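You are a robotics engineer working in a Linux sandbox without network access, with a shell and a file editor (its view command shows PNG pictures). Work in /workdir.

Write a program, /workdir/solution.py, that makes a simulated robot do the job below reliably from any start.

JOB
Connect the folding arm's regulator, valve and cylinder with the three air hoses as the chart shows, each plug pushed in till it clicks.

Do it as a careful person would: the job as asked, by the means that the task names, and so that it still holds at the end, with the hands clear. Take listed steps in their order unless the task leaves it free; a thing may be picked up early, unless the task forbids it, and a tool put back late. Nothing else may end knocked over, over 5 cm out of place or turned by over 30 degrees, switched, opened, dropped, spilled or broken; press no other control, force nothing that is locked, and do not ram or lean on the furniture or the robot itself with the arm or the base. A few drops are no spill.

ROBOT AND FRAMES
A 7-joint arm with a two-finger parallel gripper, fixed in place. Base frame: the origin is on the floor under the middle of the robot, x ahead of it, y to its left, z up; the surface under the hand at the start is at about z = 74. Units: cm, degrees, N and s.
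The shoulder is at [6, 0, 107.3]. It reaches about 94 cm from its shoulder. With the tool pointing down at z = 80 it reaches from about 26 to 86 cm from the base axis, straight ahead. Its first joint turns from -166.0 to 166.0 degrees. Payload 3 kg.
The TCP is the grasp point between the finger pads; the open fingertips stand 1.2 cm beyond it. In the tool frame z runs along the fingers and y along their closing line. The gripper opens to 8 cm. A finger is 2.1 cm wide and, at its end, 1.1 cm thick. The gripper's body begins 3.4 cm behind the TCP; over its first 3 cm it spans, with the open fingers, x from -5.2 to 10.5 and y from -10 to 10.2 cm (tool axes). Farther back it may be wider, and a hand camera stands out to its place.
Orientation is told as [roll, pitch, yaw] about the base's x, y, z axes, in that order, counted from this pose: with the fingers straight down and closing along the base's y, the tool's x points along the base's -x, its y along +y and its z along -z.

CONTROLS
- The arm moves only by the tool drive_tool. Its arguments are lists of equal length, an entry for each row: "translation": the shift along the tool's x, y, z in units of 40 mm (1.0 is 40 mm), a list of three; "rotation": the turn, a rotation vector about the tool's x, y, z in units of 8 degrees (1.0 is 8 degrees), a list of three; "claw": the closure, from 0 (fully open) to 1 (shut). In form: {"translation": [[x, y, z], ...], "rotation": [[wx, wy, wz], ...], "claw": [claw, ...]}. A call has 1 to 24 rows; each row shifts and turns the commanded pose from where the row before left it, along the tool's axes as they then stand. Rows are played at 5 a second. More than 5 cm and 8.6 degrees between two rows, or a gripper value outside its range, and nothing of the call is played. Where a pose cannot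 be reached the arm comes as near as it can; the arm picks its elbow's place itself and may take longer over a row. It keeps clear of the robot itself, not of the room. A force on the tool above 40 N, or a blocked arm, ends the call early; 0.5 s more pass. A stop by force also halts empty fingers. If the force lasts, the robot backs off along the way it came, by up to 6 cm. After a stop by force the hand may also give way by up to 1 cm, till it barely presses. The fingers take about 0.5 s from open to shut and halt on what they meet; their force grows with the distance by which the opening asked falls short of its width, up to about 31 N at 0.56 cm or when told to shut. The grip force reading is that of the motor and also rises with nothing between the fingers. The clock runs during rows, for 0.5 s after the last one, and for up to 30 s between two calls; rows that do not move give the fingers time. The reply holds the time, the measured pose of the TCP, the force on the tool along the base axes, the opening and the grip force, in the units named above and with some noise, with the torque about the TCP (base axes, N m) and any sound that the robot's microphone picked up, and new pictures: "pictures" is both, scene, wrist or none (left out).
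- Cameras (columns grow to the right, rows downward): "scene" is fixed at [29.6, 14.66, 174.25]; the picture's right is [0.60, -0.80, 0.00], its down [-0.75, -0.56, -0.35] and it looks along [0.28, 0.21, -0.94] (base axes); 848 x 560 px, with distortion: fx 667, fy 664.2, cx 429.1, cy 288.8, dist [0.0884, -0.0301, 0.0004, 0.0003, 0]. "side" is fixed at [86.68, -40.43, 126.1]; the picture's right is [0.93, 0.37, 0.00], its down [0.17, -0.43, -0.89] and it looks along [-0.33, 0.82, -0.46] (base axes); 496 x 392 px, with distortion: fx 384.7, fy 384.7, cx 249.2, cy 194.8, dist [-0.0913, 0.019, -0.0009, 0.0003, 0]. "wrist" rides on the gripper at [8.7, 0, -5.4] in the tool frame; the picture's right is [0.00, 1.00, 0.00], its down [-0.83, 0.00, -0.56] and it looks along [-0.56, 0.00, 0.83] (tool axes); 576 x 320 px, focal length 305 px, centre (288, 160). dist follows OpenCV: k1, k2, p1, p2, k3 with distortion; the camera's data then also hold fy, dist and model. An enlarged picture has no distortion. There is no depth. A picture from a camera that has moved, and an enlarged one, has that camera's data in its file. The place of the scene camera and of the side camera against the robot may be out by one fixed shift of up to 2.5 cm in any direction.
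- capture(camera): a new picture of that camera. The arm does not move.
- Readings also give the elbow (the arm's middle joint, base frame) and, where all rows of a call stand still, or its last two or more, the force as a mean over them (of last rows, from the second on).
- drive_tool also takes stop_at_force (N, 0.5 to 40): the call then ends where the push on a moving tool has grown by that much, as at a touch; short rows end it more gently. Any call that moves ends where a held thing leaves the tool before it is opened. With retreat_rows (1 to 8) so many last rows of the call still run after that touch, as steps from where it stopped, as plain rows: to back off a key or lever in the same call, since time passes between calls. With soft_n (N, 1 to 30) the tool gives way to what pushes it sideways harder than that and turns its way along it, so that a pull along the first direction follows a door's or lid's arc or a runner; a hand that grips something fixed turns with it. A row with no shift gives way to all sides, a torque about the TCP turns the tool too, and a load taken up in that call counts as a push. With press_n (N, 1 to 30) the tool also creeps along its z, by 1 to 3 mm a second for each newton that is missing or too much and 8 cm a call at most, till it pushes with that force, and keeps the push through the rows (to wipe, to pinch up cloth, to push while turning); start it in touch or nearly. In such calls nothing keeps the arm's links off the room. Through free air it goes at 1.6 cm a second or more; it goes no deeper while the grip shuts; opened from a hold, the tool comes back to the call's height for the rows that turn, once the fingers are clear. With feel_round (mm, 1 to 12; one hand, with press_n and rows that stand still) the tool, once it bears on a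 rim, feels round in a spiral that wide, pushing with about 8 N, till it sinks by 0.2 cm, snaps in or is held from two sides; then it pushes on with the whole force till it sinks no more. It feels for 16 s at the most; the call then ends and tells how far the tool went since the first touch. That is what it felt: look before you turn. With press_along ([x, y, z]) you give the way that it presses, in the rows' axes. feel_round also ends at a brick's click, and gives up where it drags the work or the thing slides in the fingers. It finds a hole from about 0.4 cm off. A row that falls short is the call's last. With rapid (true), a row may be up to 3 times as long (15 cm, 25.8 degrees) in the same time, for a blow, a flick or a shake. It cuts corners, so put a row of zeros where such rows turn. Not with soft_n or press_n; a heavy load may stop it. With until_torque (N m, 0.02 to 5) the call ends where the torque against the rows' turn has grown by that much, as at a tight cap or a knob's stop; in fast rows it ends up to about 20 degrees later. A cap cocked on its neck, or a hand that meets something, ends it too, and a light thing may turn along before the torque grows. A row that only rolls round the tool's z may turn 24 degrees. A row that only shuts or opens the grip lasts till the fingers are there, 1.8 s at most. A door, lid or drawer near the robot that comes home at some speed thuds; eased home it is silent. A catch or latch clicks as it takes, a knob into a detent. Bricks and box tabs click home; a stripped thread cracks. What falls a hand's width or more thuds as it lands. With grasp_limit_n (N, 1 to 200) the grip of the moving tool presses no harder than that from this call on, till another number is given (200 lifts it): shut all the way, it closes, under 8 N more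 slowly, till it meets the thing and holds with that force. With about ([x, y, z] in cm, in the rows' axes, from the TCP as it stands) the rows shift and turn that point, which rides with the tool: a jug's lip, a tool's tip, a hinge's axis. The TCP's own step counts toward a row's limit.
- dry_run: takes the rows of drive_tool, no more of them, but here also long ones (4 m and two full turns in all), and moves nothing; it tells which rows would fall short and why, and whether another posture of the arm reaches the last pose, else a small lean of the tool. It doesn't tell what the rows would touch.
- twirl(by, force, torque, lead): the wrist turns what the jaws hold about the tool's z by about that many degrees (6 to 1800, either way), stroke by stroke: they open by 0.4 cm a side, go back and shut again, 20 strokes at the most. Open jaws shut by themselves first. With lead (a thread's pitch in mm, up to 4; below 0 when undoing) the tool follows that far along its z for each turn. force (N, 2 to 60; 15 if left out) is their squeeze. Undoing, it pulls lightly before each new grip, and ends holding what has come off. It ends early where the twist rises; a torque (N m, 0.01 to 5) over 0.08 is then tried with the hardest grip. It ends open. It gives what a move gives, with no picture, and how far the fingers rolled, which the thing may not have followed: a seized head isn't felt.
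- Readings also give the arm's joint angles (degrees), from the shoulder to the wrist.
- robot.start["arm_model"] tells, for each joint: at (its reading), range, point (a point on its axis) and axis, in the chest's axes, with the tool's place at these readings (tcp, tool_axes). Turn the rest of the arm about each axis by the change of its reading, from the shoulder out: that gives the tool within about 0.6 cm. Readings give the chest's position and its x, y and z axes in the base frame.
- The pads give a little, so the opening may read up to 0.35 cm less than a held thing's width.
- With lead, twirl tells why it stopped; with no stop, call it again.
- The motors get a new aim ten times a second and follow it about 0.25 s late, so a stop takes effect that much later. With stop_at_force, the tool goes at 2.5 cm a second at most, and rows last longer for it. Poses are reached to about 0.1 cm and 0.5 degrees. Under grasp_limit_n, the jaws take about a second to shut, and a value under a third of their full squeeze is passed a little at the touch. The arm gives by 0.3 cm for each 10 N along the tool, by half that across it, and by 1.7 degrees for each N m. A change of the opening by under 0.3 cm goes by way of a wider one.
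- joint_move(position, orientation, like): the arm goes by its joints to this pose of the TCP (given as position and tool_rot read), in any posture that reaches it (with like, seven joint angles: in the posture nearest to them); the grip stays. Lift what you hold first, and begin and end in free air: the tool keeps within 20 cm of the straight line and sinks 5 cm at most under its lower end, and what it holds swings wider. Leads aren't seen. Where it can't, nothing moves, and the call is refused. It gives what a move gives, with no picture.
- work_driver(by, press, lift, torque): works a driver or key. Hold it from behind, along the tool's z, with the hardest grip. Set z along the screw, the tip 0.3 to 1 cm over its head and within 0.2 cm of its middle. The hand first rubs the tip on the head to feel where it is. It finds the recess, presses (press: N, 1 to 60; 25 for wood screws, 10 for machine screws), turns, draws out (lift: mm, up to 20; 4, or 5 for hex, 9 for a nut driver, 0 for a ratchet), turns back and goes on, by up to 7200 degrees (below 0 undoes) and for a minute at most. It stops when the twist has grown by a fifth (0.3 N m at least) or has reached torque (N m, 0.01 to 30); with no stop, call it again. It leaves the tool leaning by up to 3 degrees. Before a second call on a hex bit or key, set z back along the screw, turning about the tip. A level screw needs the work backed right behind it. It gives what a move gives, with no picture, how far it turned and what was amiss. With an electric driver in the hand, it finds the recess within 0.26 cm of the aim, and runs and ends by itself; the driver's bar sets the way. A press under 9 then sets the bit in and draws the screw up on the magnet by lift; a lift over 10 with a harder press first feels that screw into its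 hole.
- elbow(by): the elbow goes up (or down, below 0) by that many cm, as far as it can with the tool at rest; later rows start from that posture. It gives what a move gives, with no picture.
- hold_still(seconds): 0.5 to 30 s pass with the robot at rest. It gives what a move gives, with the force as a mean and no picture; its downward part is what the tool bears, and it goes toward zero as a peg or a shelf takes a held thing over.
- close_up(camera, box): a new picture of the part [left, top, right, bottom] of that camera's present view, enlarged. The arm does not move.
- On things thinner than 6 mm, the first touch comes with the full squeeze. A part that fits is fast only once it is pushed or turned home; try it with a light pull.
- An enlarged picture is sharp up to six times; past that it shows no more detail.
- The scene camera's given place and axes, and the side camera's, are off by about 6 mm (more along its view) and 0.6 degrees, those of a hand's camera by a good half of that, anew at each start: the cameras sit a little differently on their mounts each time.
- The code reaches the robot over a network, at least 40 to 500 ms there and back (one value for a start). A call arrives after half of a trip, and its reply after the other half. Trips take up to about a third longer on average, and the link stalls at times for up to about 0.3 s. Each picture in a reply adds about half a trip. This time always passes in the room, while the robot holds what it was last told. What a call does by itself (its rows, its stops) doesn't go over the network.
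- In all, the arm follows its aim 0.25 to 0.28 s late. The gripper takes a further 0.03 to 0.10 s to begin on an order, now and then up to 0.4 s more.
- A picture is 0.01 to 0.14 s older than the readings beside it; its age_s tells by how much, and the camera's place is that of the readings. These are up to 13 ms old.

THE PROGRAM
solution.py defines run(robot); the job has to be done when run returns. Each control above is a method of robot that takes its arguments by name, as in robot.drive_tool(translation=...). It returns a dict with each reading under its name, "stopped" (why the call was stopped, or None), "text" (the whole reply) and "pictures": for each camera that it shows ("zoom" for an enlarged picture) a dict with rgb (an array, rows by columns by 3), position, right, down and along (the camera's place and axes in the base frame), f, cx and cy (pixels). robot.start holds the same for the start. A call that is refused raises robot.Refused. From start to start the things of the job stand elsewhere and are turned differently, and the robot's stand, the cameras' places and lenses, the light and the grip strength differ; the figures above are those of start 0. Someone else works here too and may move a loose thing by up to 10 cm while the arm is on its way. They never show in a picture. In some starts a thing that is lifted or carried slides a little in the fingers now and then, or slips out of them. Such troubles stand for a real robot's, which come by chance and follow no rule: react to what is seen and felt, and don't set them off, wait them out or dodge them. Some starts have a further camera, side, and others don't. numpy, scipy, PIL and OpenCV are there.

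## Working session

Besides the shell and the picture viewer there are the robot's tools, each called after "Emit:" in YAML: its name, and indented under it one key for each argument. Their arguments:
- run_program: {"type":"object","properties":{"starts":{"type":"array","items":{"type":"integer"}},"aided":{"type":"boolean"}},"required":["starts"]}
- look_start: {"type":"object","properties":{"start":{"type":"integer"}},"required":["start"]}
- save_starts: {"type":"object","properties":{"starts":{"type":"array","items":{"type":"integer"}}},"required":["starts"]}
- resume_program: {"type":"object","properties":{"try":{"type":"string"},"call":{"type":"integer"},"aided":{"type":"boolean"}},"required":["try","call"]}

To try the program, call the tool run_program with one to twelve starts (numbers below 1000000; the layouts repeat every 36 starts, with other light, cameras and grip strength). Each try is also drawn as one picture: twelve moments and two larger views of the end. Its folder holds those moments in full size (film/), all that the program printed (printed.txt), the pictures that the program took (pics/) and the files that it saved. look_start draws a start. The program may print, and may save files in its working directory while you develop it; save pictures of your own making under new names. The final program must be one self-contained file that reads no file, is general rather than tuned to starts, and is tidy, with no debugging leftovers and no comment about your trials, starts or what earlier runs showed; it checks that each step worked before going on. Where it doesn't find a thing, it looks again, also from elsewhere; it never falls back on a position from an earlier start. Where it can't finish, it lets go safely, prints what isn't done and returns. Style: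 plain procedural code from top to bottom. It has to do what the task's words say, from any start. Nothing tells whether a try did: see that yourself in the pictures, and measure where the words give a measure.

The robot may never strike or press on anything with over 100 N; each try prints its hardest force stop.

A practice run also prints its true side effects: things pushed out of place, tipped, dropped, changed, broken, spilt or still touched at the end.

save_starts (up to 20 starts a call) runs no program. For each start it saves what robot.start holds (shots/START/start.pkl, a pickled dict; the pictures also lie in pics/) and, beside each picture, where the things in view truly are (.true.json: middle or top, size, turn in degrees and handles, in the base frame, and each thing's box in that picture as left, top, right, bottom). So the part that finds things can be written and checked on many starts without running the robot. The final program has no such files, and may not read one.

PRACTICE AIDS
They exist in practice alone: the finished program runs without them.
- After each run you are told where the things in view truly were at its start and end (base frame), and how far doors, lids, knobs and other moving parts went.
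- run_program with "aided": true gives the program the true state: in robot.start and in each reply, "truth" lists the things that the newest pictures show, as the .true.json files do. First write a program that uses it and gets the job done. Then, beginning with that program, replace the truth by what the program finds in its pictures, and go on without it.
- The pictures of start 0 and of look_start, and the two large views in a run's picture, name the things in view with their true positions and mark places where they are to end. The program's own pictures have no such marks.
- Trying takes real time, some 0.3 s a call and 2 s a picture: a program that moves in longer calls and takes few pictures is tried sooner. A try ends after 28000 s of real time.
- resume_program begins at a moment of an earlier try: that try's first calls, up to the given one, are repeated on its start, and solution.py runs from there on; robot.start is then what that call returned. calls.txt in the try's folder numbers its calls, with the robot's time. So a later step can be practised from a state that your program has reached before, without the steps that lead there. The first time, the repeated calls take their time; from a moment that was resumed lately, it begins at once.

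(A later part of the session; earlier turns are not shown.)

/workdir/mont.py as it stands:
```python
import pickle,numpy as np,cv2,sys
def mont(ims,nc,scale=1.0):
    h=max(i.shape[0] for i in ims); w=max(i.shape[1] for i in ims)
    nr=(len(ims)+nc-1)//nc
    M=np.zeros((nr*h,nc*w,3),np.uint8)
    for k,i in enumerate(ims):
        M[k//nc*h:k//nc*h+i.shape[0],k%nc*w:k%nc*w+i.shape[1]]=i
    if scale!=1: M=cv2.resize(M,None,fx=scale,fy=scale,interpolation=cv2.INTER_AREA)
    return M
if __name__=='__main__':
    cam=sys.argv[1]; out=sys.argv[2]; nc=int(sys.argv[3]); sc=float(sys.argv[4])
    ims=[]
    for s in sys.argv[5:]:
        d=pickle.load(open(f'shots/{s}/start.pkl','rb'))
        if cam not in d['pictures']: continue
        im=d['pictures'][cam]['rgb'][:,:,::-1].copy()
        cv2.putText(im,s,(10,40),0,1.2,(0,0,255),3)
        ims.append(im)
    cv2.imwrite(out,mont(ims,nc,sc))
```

View /workdir/v/b.png

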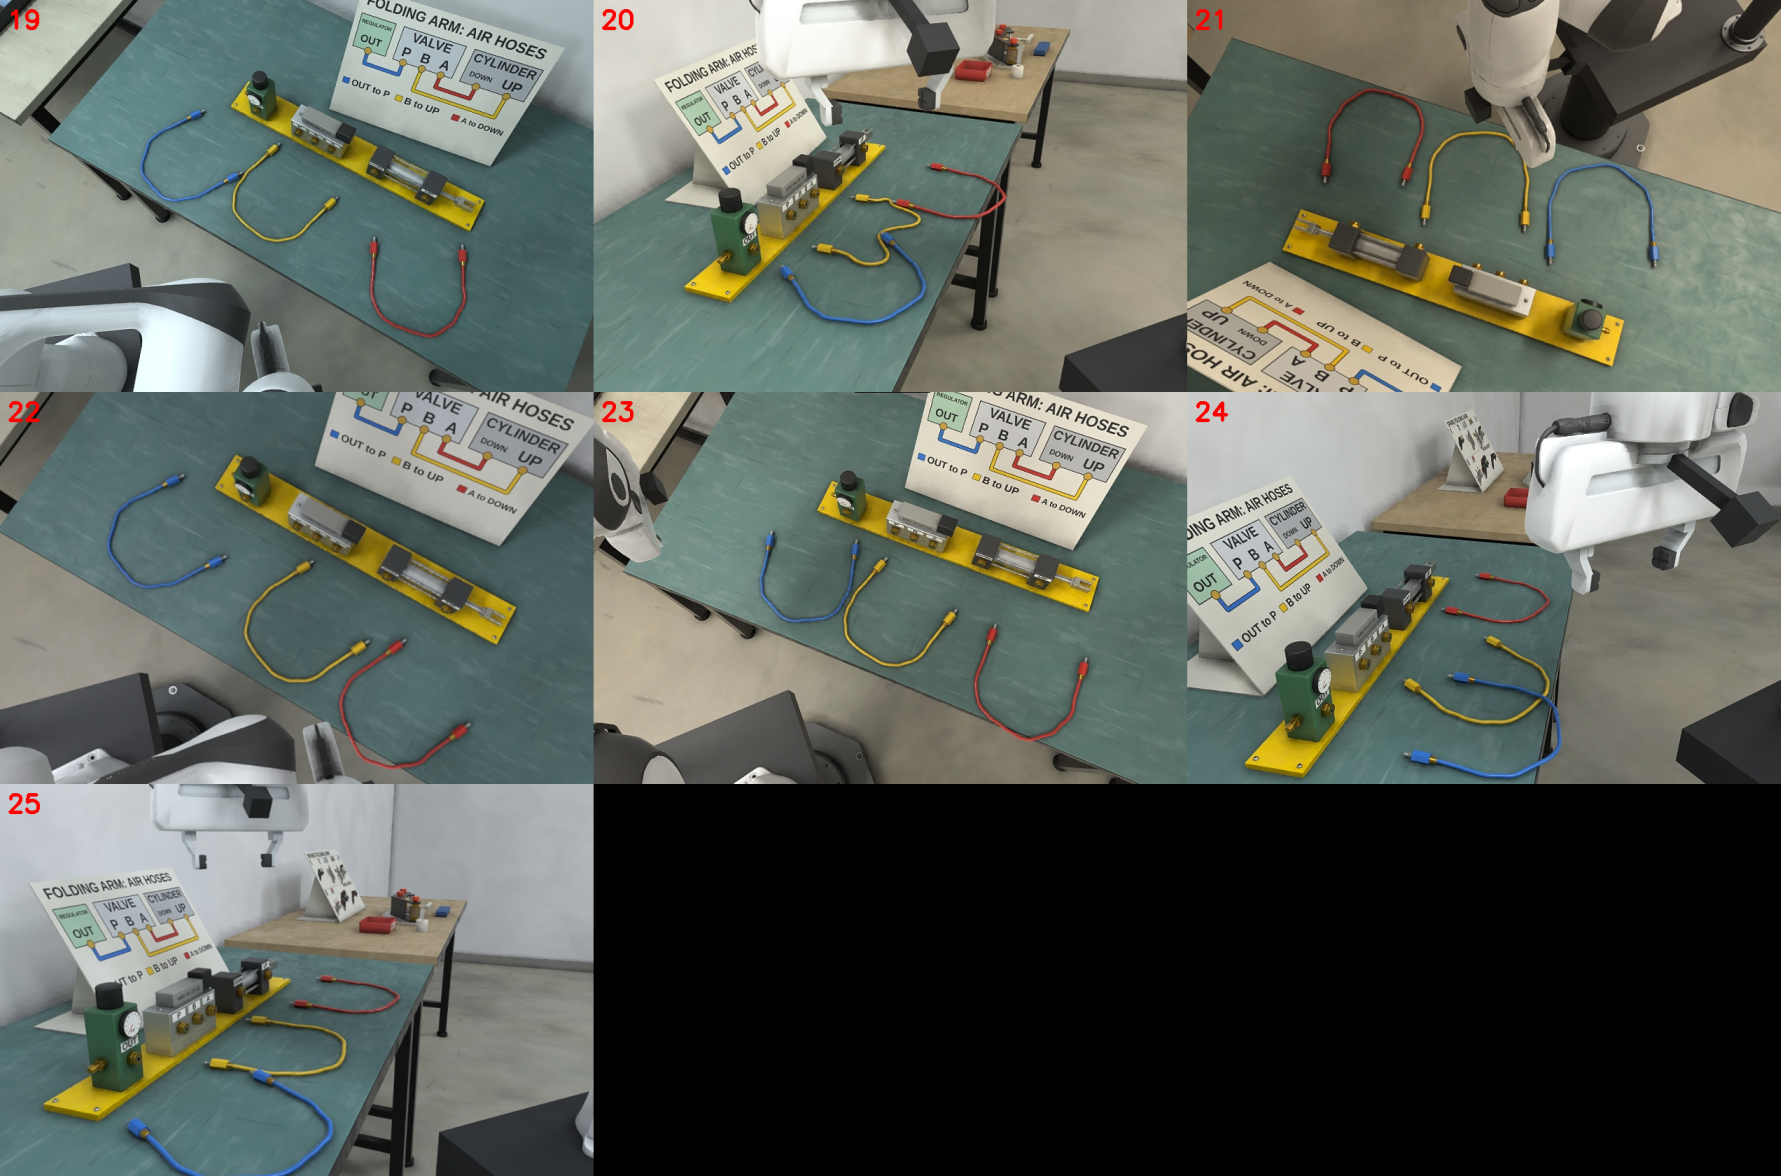

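View /workdir/v/a.png

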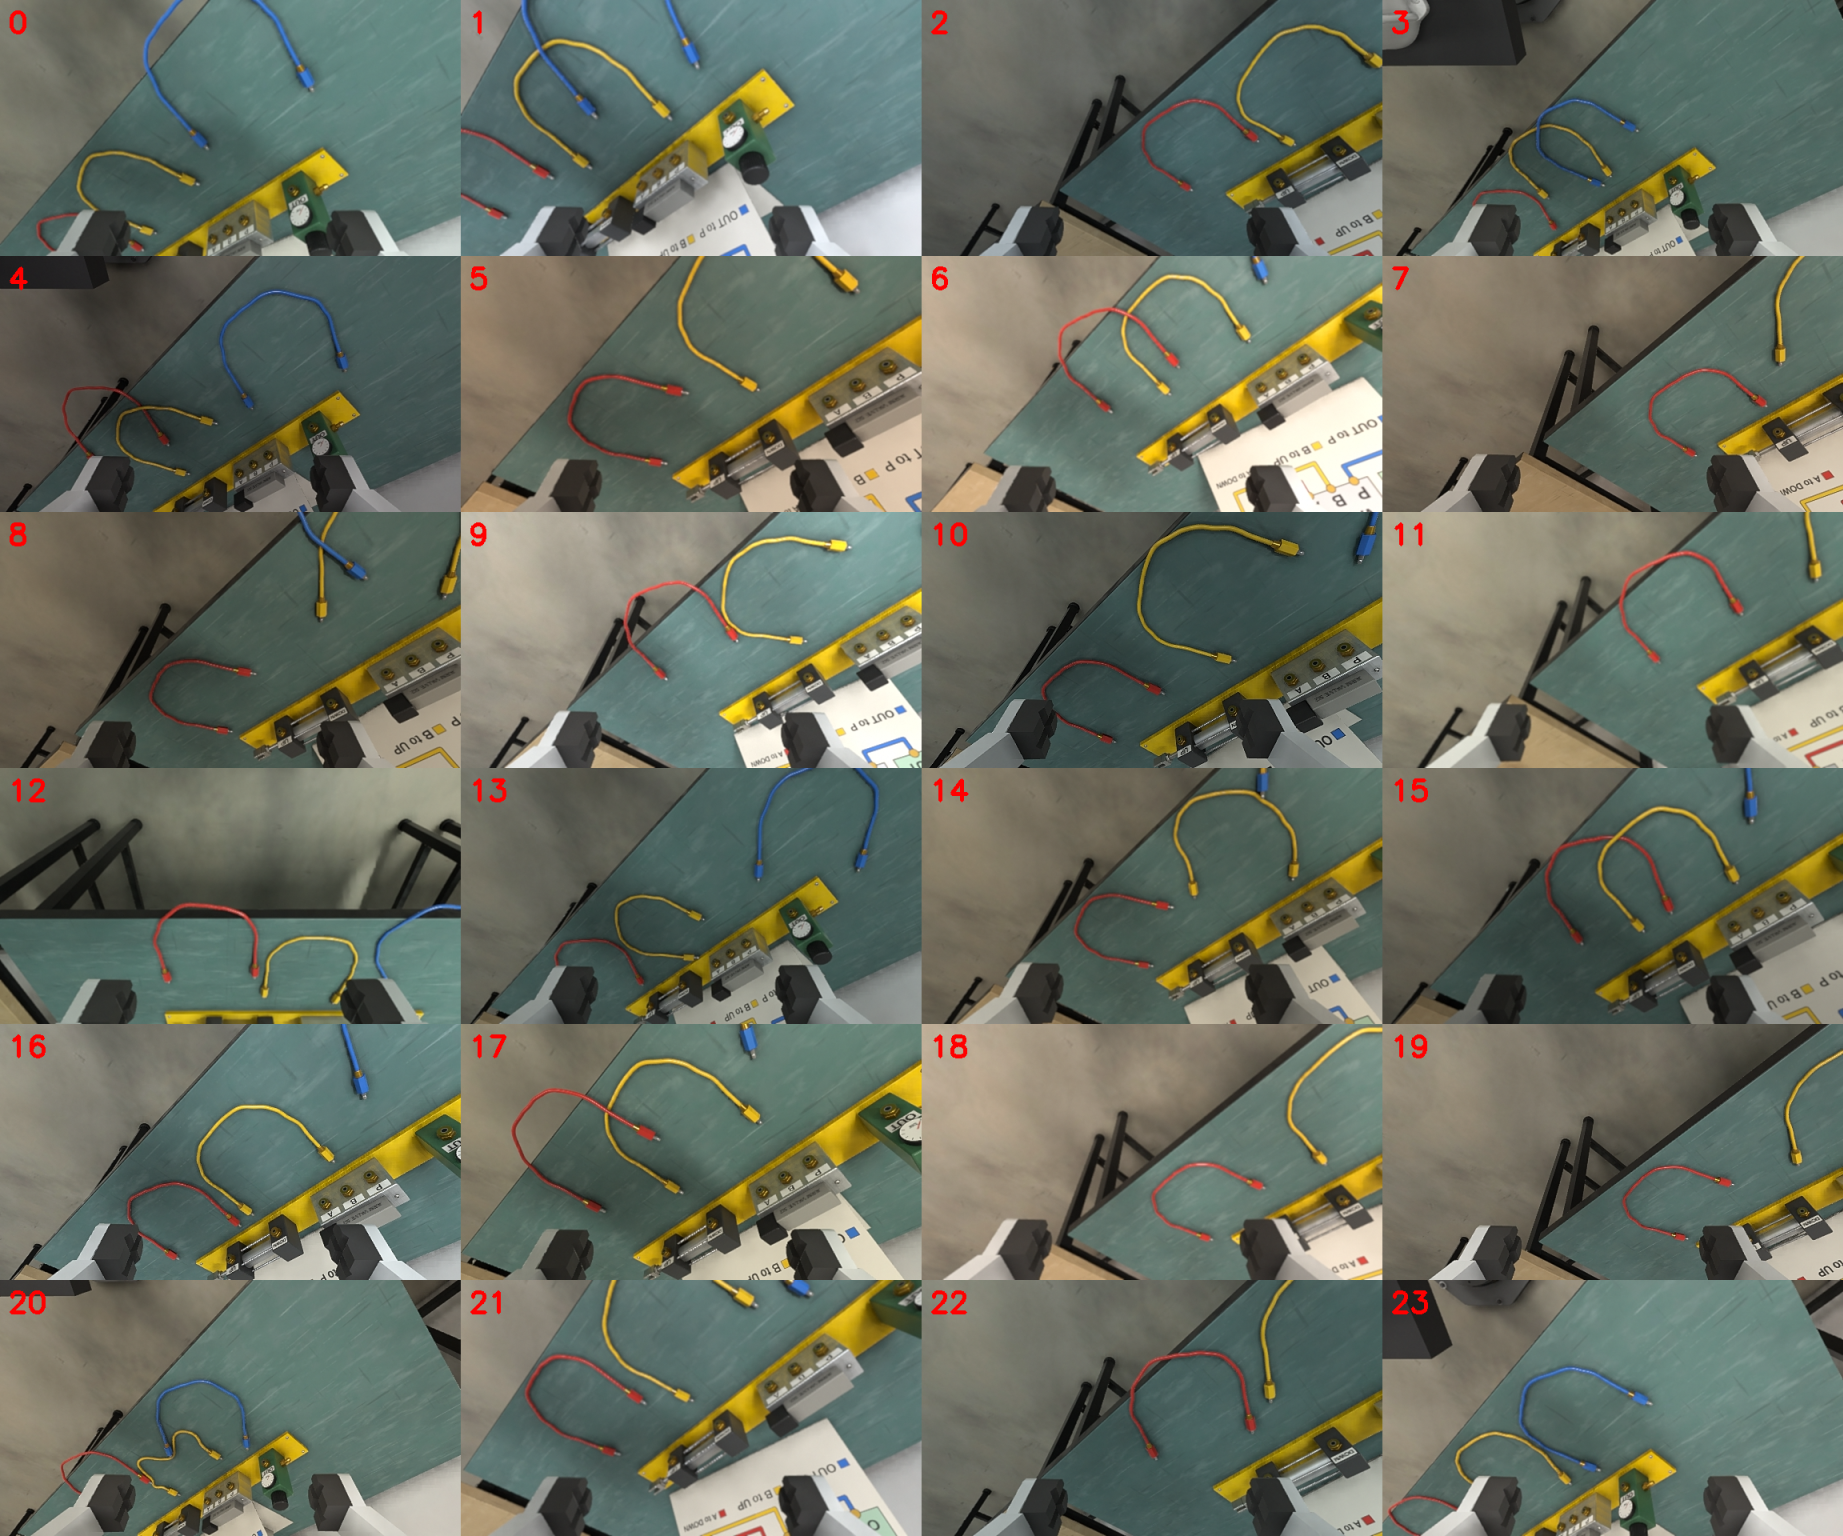

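```bash
cd /workdir; cat > lib.py <<'E'
import numpy as np, cv2
from scipy.spatial.transform import Rotation as Rot
R0=np.diag([-1.,1.,-1.])
def tool_R(rpy): return Rot.from_euler('xyz',rpy,degrees=True).as_matrix()@R0
def to_rpy(R): return Rot.from_matrix(R@R0).as_euler('xyz',degrees=True)
def att(yaw,tilt,roll=0): return Rot.from_euler('ZYX',[yaw,-tilt,roll],degrees=True).as_matrix()@R0
def camR(p): return np.array([p['right'],p['down'],p['along']],float)
def Kd(p):
    return np.array([[p['f'],0,p['cx']],[0,p.get('fy',p['f']),p['cy']],[0,0,1.]]), np.array(p.get('dist',np.zeros(5)),float)
def ray(p,uv):
    K,d=Kd(p); n=cv2.undistortPoints(np.array(uv,float).reshape(-1,1,2),K,d).reshape(-1,2)
    return np.c_[n,np.ones(len(n))]@camR(p)
def on_z(p,uv,z):
    r=ray(p,uv); c=np.array(p['position']); return c+r*((z-c[2])/r[:,2:3])
def proj(p,X):
    K,d=Kd(p); Y=(np.array(X,float).reshape(-1,3)-p['position'])@camR(p).T
    return cv2.projectPoints(Y,np.zeros(3),np.zeros(3),K,d)[0].reshape(-1,2)
class Arm:
    def __init__(s,robot):
        s.r=robot; s.last=robot.start; s.sync(); s.claw=0.
    def sync(s):
        s.p=np.array(s.last['position'],float); s.R=tool_R(s.last['tool_rot'])
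    def rows(s,p,R,step=3.5,rstep=7.):
        rv=Rot.from_matrix(s.R.T@R).as_rotvec(); d=np.array(p)-s.p
        n=max(1,int(np.ceil(max(np.linalg.norm(d)/step,np.degrees(np.linalg.norm(rv))/rstep))))
        T=[];W=[];Rc=s.R
        for i in range(n):
            T.append((Rc.T@d/n/4).tolist()); W.append((np.degrees(rv)/n/8).tolist()); Rc=Rc@Rot.from_rotvec(rv/n).as_matrix()
        return T,W
    def go(s,p,R=None,claw=None,step=3.5,rstep=7.,**kw):
        R=s.R if R is None else R
        if claw is not None: s.claw=claw
        T,W=s.rows(p,R,step,rstep)
        for i in range(0,len(T),24):
            s.last=s.r.drive_tool(translation=T[i:i+24],rotation=W[i:i+24],claw=[s.claw]*len(T[i:i+24]),**kw)
            if s.last['stopped']: break
        if s.last['stopped']: s.sync()
        else: s.p=np.array(p,float); s.R=R
        return s.last
E
python3 -c "
from lib import *
import pickle
d=pickle.load(open('shots/0/start.pkl','rb'))
p=d['pictures']['scene']
X=on_z(p,[(239,209),(241,257),(642,199),(634,153)],74.6); print(X, np.linalg.norm(X[1]-X[2]),np.linalg.norm(X[1]-X[0]),np.degrees(np.arctan2(*(X[2]-X[1])[1::-1])))
print(on_z(p,[(286,238),(362,227),(392,224),(420,221),(491,209),(574,198)],78))
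print(on_z(p,[(209,343),(341,345),(555,248),(683,257),(394,307),(513,267)],74.7))
print(on_z(p,[(332,147),(578,138),(135,467),(848,340)],74.))
"

```

```text
[[51.66262758 70.28136842 74.6       ]
 [45.41244595 64.20803985 74.6       ]
 [92.99534554 17.84796038 74.6       ]
 [99.78663691 23.45746124 74.6       ]] 66.4333448106544 8.714934903542485 -44.25424469213572
[[51.50352642 59.09808778 78.        ]
 [60.16555076 50.7338917  78.        ]
 [63.4375778  47.23755458 78.        ]
 [66.53046102 43.97885585 78.        ]
 [75.04766573 36.11216657 78.        ]
 [84.59785943 26.52767706 78.        ]]
[[31.83873131 58.33129682 74.7       ]
 [43.549075   41.96227481 74.7       ]
 [76.96286101 24.4712681  74.7       ]
 [87.71335795  7.30260792 74.7       ]
 [53.31796362 39.21603671 74.7       ]
 [70.14916508 28.03856149 74.7       ]]
[[ 70.30689028  65.91812503  74.        ]
 [ 97.13539964  32.79345819  74.        ]
 [ 12.25758846  54.22799888  74.        ]
 [ 90.53593146 -19.04855178  74.        ]]
```

```bash
cd /workdir; cat lib.py > solution.py; cat >> solution.py <<'E'
import pickle
def run(robot):
    A=Arm(robot); log=[]
    def shot(tag,zoom=None):
        r=robot.capture(camera='wrist'); log.append((tag,r))
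        print(tag,r['position'],r['tool_rot'],r['joint angles'])
        for b in zoom or []:
            log.append((tag+'z',robot.close_up(camera='wrist',box=b)))
    yaw=45.7; f=np.array([np.cos(np.radians(yaw)),np.sin(np.radians(yaw)),0]); l=np.array([-f[1],f[0],0])
    B=np.array([61.2,49.3,78.])
    r=robot.close_up(camera='side',box=[90,0,210,110]); print(r['text']); print({k:(v if k!='rgb' else v.shape) for k,v in r['pictures']['zoom'].items()})
    A.go(B-f*18+[0,0,35],att(yaw,0)); print(A.last['text']); shot('over')
    A.go(B-f*18+[0,0,35]-l*10,att(yaw,-15)); shot('over2')
    for name,s in [('OUT',16.7),('B',0),('DOWN',-16),('UP',-29.6)]:
        A.go(B+l*s-f*12+[0,0,14],att(yaw,20)); shot(name+'hi')
        A.go(B+l*s-f*9+[0,0,4],att(yaw,20)); shot(name+'lo',[[192,150,384,310]])
        if name=='DOWN':
            robot.capture(camera='side'); robot.capture(camera='scene')
            for c in ['side','scene']:
                u,v=proj(robot.start['pictures'][c],A.p+[0,0,8])[0]; w=70 if c=='side' else 130
                robot.close_up(camera=c,box=[int(u-w),int(v-w),int(u+w),int(v+w)])
    A.go(A.p+[0,0,10]-f*5)
    A.go([50.5,40.6,81],att(56,20)); shot('plug',[[192,120,384,280]])
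    print(robot.dry_run(translation=[[0,0,-1]],rotation=[[0,0,0]],claw=[0]))
    A.go(A.p+[0,0,15],claw=1); shot('shut',[[192,200,384,320]])
    pickle.dump(log,open('log.pkl','wb'))
E
```

```text
(no output)
```

Emit:
run_program:
  starts: [0]
  aided: true

```text
start 0: the program crashed; ended at 3 s after 3 calls; force stops 0; side effects: none; picture: runs/003_start0/film.png
truly, at the start (base frame, cm): blue air hose middle [25.8, 45.5, 74.3]; blue hose plug middle [30.0, 60.5, 74.7], turned -55.0 degrees; blue hose plug middle [41.3, 44.0, 74.7], turned -55.0 degrees; red air hose middle [69.4, 11.5, 74.4]; red hose plug middle [74.5, 26.2, 74.7], turned -59.0 degrees; red hose plug middle [84.9, 9.1, 74.7], turned -59.0 degrees; yellow air hose middle [52.8, 25.6, 74.4]; yellow hose plug middle [51.1, 41.2, 74.7], turned -34.0 degrees; yellow hose plug middle [67.7, 30.1, 74.7], turned -34.0 degrees
truly, at the end (base frame, cm): blue air hose middle [25.8, 45.5, 74.3]; blue hose plug middle [30.0, 60.5, 74.7], turned -55.0 degrees; blue hose plug middle [41.3, 44.0, 74.7], turned -55.0 degrees; red air hose middle [69.4, 11.5, 74.4]; red hose plug middle [74.5, 26.2, 74.7], turned -59.0 degrees; red hose plug middle [84.9, 9.1, 74.7], turned -59.0 degrees; yellow air hose middle [52.8, 25.6, 74.4]; yellow hose plug middle [51.1, 41.2, 74.7], turned -34.0 degrees; yellow hose plug middle [67.7, 30.1, 74.7], turned -34.0 degrees
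3.32 times; it has an f, cx and cy of its own
{'position': array([ 86.68, -40.43, 126.1 ]), 'right': array([0.9271, 0.3747, 0.    ]), 'down': array([ 0.1736, -0.4294, -0.8863]), 'along': array([-0.3321,  0.8217, -0.4631]), 'f': 1276.1, 'cx': 587.7, 'cy': 670.5, 'age_s': 0.041, 'rgb': (388, 496, 3)}
time: 2.5
position: [48.51, 36.49, 113.09]
tool_rot: [0.3, 0.3, 45.8]
contact_force: [-1.3, 0.5, 0.4]
wrist_torque: [-0.01, 0.0, -0.05]
finger_gap: 7.99
finger_force: 0.0
joint angles: [54.4, 0.2, -13.8, 109.3, 0.3, 70.8, -5.4]
elbow: [12.34, 5.21, 139.1]
joints allow a turn about the tool's z of: [120.0, -200.0]
chest position: [-0.01, 0.01, 107.29]
chest axes: [[1.0, 0.0, 0.0001], [0.0, 1.0, -0.0001], [-0.0001, 0.0001, 1.0]]
Traceback (most recent call last):
  File "solution.py", line 51, in run
    A.go(B-f*18+[0,0,35],att(yaw,0)); print(A.last['text']); shot('over')
                                                             ~~~~^^^^^^^^
  File "solution.py", line 45, in shot
    print(tag,r['position'],r['tool_rot'],r['joint angles'])
              ~^^^^^^^^^^^^
KeyError: 'position'
```

```bash
cd /workdir; sed -i "s/print(tag,r\['position'\],r\['tool_rot'\],r\['joint angles'\])/print(tag,A.last['position'],A.last['tool_rot'],A.last['joint angles'],A.last['stopped']); r['arm']=A.last/" solution.py; cat runs/003_start0/printed.txt | head -8; cat runs/003_start0/calls.txt; ls -R runs/003_start0
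```

```text
3.32 times; it has an f, cx and cy of its own
{'position': array([ 86.68, -40.43, 126.1 ]), 'right': array([0.9271, 0.3747, 0.    ]), 'down': array([ 0.1736, -0.4294, -0.8863]), 'along': array([-0.3321,  0.8217, -0.4631]), 'f': 1276.1, 'cx': 587.7, 'cy': 670.5, 'age_s': 0.041, 'rgb': (388, 496, 3)}
time: 2.5
position: [48.51, 36.49, 113.09]
tool_rot: [0.3, 0.3, 45.8]
contact_force: [-1.3, 0.5, 0.4]
wrist_torque: [-0.01, 0.0, -0.05]
finger_gap: 7.99
1 0.1 s close_up
2 2.5 s drive_tool
3 2.6 s capture
runs/003_start0:
calls.txt
film
film.png
pics
printed.txt
solution.py

runs/003_start0/film:
00_0s.png
01_0s.png
02_0s.png
03_0s.png
04_0s.png
05_0s.png
06_3s.png
07_3s.png
08_3s.png
09_3s.png
10_3s.png
11_3s.png

runs/003_start0/pics:
000_scene.json
000_scene.png
000_side.json
000_side.png
000_wrist.json
000_wrist.png
001_zoom.json
001_zoom.png
003_wrist.json
003_wrist.png
```

Emit:
run_program:
  starts: [0]
  aided: true

```text
start 0: the program ran to its end; ended at 25 s after 37 calls; force stops 0; side effects: none; picture: runs/004_start0/film.png
truly, at the start (base frame, cm): blue air hose middle [25.8, 45.5, 74.3]; blue hose plug middle [30.0, 60.5, 74.7], turned -55.0 degrees; blue hose plug middle [41.3, 44.0, 74.7], turned -55.0 degrees; red air hose middle [69.4, 11.5, 74.4]; red hose plug middle [74.5, 26.2, 74.7], turned -59.0 degrees; red hose plug middle [84.9, 9.1, 74.7], turned -59.0 degrees; yellow air hose middle [52.8, 25.6, 74.4]; yellow hose plug middle [51.1, 41.2, 74.7], turned -34.0 degrees; yellow hose plug middle [67.7, 30.1, 74.7], turned -34.0 degrees
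truly, at the end (base frame, cm): blue air hose middle [25.8, 45.5, 74.3]; blue hose plug middle [30.0, 60.5, 74.7], turned -55.0 degrees; blue hose plug middle [41.3, 44.0, 74.7], turned -55.0 degrees; red air hose middle [69.4, 11.5, 74.4]; red hose plug middle [74.5, 26.2, 74.7], turned -59.0 degrees; red hose plug middle [84.9, 9.1, 74.7], turned -59.0 degrees; yellow air hose middle [52.8, 25.6, 74.4]; yellow hose plug middle [51.1, 41.2, 74.7], turned -34.0 degrees; yellow hose plug middle [67.7, 30.1, 74.7], turned -34.0 degrees; hose chart middle [88.6, 56.8, 87.3], turned -52.0 degrees
69, 52.37, 92.16] [-0.3, -20.0, 45.9] [68.9, 19.2, -12.2, 124.4, -1.4, 17.2, 13.5] None
OUTlo [42.71, 54.49, 82.03] [-0.2, -20.0, 46.0] [64.6, 35.5, -8.1, 116.4, 1.3, 8.9, 11.6] None
Bhi [52.73, 40.97, 91.74] [-0.1, -20.0, 46.1] [41.5, 18.4, 0.0, 126.0, 5.6, 15.6, -9.7] None
Blo [55.05, 42.87, 82.17] [-0.1, -20.0, 45.9] [40.4, 34.3, 1.2, 117.9, 5.7, 8.0, -10.1] None
DOWNhi [64.21, 29.72, 91.68] [0.0, -20.0, 46.0] [20.3, 23.0, 6.9, 118.1, 11.5, 20.5, -30.0] None
DOWNlo [66.13, 31.63, 81.92] [-0.2, -20.0, 46.0] [21.4, 38.1, 6.9, 110.6, 10.5, 12.8, -29.7] None
UPhi [73.85, 19.97, 91.89] [0.0, -20.0, 46.0] [6.9, 31.0, 9.4, 104.1, 11.6, 28.6, -41.1] None
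UPlo [75.97, 22.05, 82.19] [-0.2, -20.0, 46.0] [10.2, 45.3, 7.7, 95.6, 12.0, 22.5, -41.6] None
plug [50.54, 40.49, 81.25] [0.0, -20.0, 55.8] [33.6, 30.6, 9.1, 127.7, 9.6, 2.7, -24.6] None
{'stopped': None, 'text': 'every row is in reach', 'every row is in reach': '', 'truth': [{'name': 'blue air hose', 'centre': [25.8, 45.5, 74.3], 'corners': [[19.3, 51.1, 74.3], [27.3, 37.2, 74.3], [39.4, 42.7, 74.7], [28.1, 59.2, 74.7]], 'top_z': 74.7}, {'name': 'blue hose plug', 'centre': [30.0, 60.5, 74.7], 'size': [1.7, 1.5, 5.0], 'yaw': -55.0, 'tilt': 90, 'foot_top_z': [74.0, 75.5]}, {'name': 'blue hose plug', 'centre': [41.3, 44.0, 74.7], 'size': [1.7, 1.5, 5.0], 'yaw': -55.0, 'tilt': 90, 'foot_top_z': [74.0, 75.5]}, {'name': 'red air hose', 'centre': [69.4, 11.5, 74.4], 'corners': [[62.5, 16.2, 74.3], [70.5, 3.3, 74.3], [82.9, 7.9, 74.7], [72.5, 25.0, 74.7]], 'top_z': 74.7}, {'name': 'red hose plug', 'centre': [74.5, 26.2, 74.7], 'size': [1.7, 1.5, 5.0], 'yaw': -59.0, 'tilt': 90, 'foot_top_z': [74.0, 75.5]}, {'name': 'red hose plug', 'centre': [84.9, 9.1, 74.7], 'size': [1.7, 1.5, 5.0], 'yaw': -59.0, 'tilt': 90, 'foot_top_z': [74.0, 75.5]}, {'name': 'yellow air hose', 'centre': [52.8, 25.6, 74.4], 'corners': [[49.8, 39.2, 74.7], [45.1, 24.9, 74.3], [57.2, 18.5, 74.3], [66.5, 28.1, 74.7]], 'top_z': 74.7}, {'name': 'yellow hose plug', 'centre': [51.1, 41.2, 74.7], 'size': [1.7, 1.5, 5.0], 'yaw': -34.0, 'tilt': 90, 'foot_top_z': [74.0, 75.5]}, {'name': 'yellow hose plug', 'centre': [67.7, 30.1, 74.7], 'size': [1.7, 1.5, 5.0], 'yaw': -34.0, 'tilt': 90, 'foot_top_z': [74.0, 75.5]}, {'name': 'hose chart', 'centre': [88.6, 56.8, 87.3], 'size': [42.0, 19.3, 26.5], 'yaw': -52.0, 'tilt': 0, 'foot_top_z': [74.0, 100.5]}], 'pictures': {}}
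shut [50.37, 40.52, 96.27] [0.0, -20.0, 56.3] [32.7, 10.6, 9.6, 129.2, 8.7, 21.1, -22.0] None
```

```bash
cd /workdir; ls runs/004_start0 runs/004_start0/pics; cat > mp.py <<'E'
import sys,cv2
from mont import mont
out=sys.argv[1]; nc=int(sys.argv[2]); sc=float(sys.argv[3]); ims=[]
for f in sys.argv[4:]:
    im=cv2.imread(f); cv2.putText(im,f.split('/')[-1][:-4],(5,20),0,.6,(255,0,255),2); ims.append(im)
cv2.imwrite(out,mont(ims,nc,sc))
E
python3 mp.py v/a.png 3 1 $(ls runs/004_start0/pics/*wrist.png | tail -n +2); python3 mp.py v/b.png 3 0.8 runs/004_start0/pics/*zoom.png; cat runs/004_start0/pics/*zoom.json
```

```text
runs/004_start0:
calls.txt
film
film.png
log.pkl
pics
printed.txt
solution.py

runs/004_start0/pics:
000_scene.json
000_scene.png
000_side.json
000_side.png
000_wrist.json
000_wrist.png
001_zoom.json
001_zoom.png
003_wrist.json
003_wrist.png
005_wrist.json
005_wrist.png
008_wrist.json
008_wrist.png
010_wrist.json
010_wrist.png
011_zoom.json
011_zoom.png
013_wrist.json
013_wrist.png
015_wrist.json
015_wrist.png
016_zoom.json
016_zoom.png
019_wrist.json
019_wrist.png
021_wrist.json
021_wrist.png
022_zoom.json
022_zoom.png
023_side.json
023_side.png
024_scene.json
024_scene.png
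025_zoom.json
025_zoom.png
026_zoom.json
026_zoom.png
028_wrist.json
028_wrist.png
030_wrist.json
030_wrist.png
031_zoom.json
031_zoom.png
035_wrist.json
035_wrist.png
036_zoom.json
036_zoom.png
039_wrist.json
039_wrist.png
040_zoom.json
040_zoom.png
{"position": [86.68, -40.43, 126.1], "right": [0.9271, 0.3747, 0.0], "down": [0.1736, -0.4294, -0.8863], "along": [-0.3321, 0.8217, -0.4631], "f": 1276.1, "cx": 587.7, "cy": 670.5, "age_s": 0.051}{"position": [35.8, 47.25, 84.07], "right": [-0.7184, 0.6956, -0.0039], "down": [0.4052, 0.4231, 0.8105], "along": [0.5654, 0.5807, -0.5857], "f": 609.8, "cx": 288.0, "cy": 20.0, "age_s": 0.051}{"position": [48.1, 35.64, 84.18], "right": [-0.7184, 0.6957, -0.004], "down": [0.4053, 0.4232, 0.8103], "along": [0.5654, 0.5805, -0.5859], "f": 609.8, "cx": 288.0, "cy": 20.0, "age_s": 0.03}{"position": [59.22, 24.41, 83.95], "right": [-0.7185, 0.6954, -0.004], "down": [0.4049, 0.423, 0.8106], "along": [0.5655, 0.5808, -0.5856], "f": 609.8, "cx": 288.0, "cy": 20.0, "age_s": 0.033}{"position": [86.68, -40.43, 126.1], "right": [0.9271, 0.3747, 0.0], "down": [0.1736, -0.4294, -0.8863], "along": [-0.3321, 0.8217, -0.4631], "f": 1055.3, "cx": 142.9, "cy": 226.6, "age_s": 0.051}{"position": [29.6, 14.66, 174.25], "right": [0.5974, -0.802, 0.0], "down": [-0.7523, -0.5604, -0.3464], "along": [0.2778, 0.2069, -0.9381], "f": 1452.4, "cx": 297.1, "cy": 407.6, "age_s": 0.043}{"position": [69.02, 14.83, 84.13], "right": [-0.7186, 0.6953, -0.0039], "down": [0.4051, 0.4233, 0.8104], "along": [0.5652, 0.5808, -0.5859], "f": 609.8, "cx": 288.0, "cy": 20.0, "age_s": 0.039}{"position": [44.94, 32.19, 83.27], "right": [-0.8274, 0.5617, -0.0009], "down": [0.3282, 0.4847, 0.8107], "along": [0.4558, 0.6704, -0.5855], "f": 609.8, "cx": 288.0, "cy": 80.0, "age_s":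 0.033}{"position": [44.84, 32.2, 98.27], "right": [-0.8321, 0.5547, -0.0001], "down": [0.325, 0.4877, 0.8103], "along": [0.4494, 0.6741, -0.5861], "f": 813.1, "cx": 288.0, "cy": -106.7, "age_s": 0.024}
```

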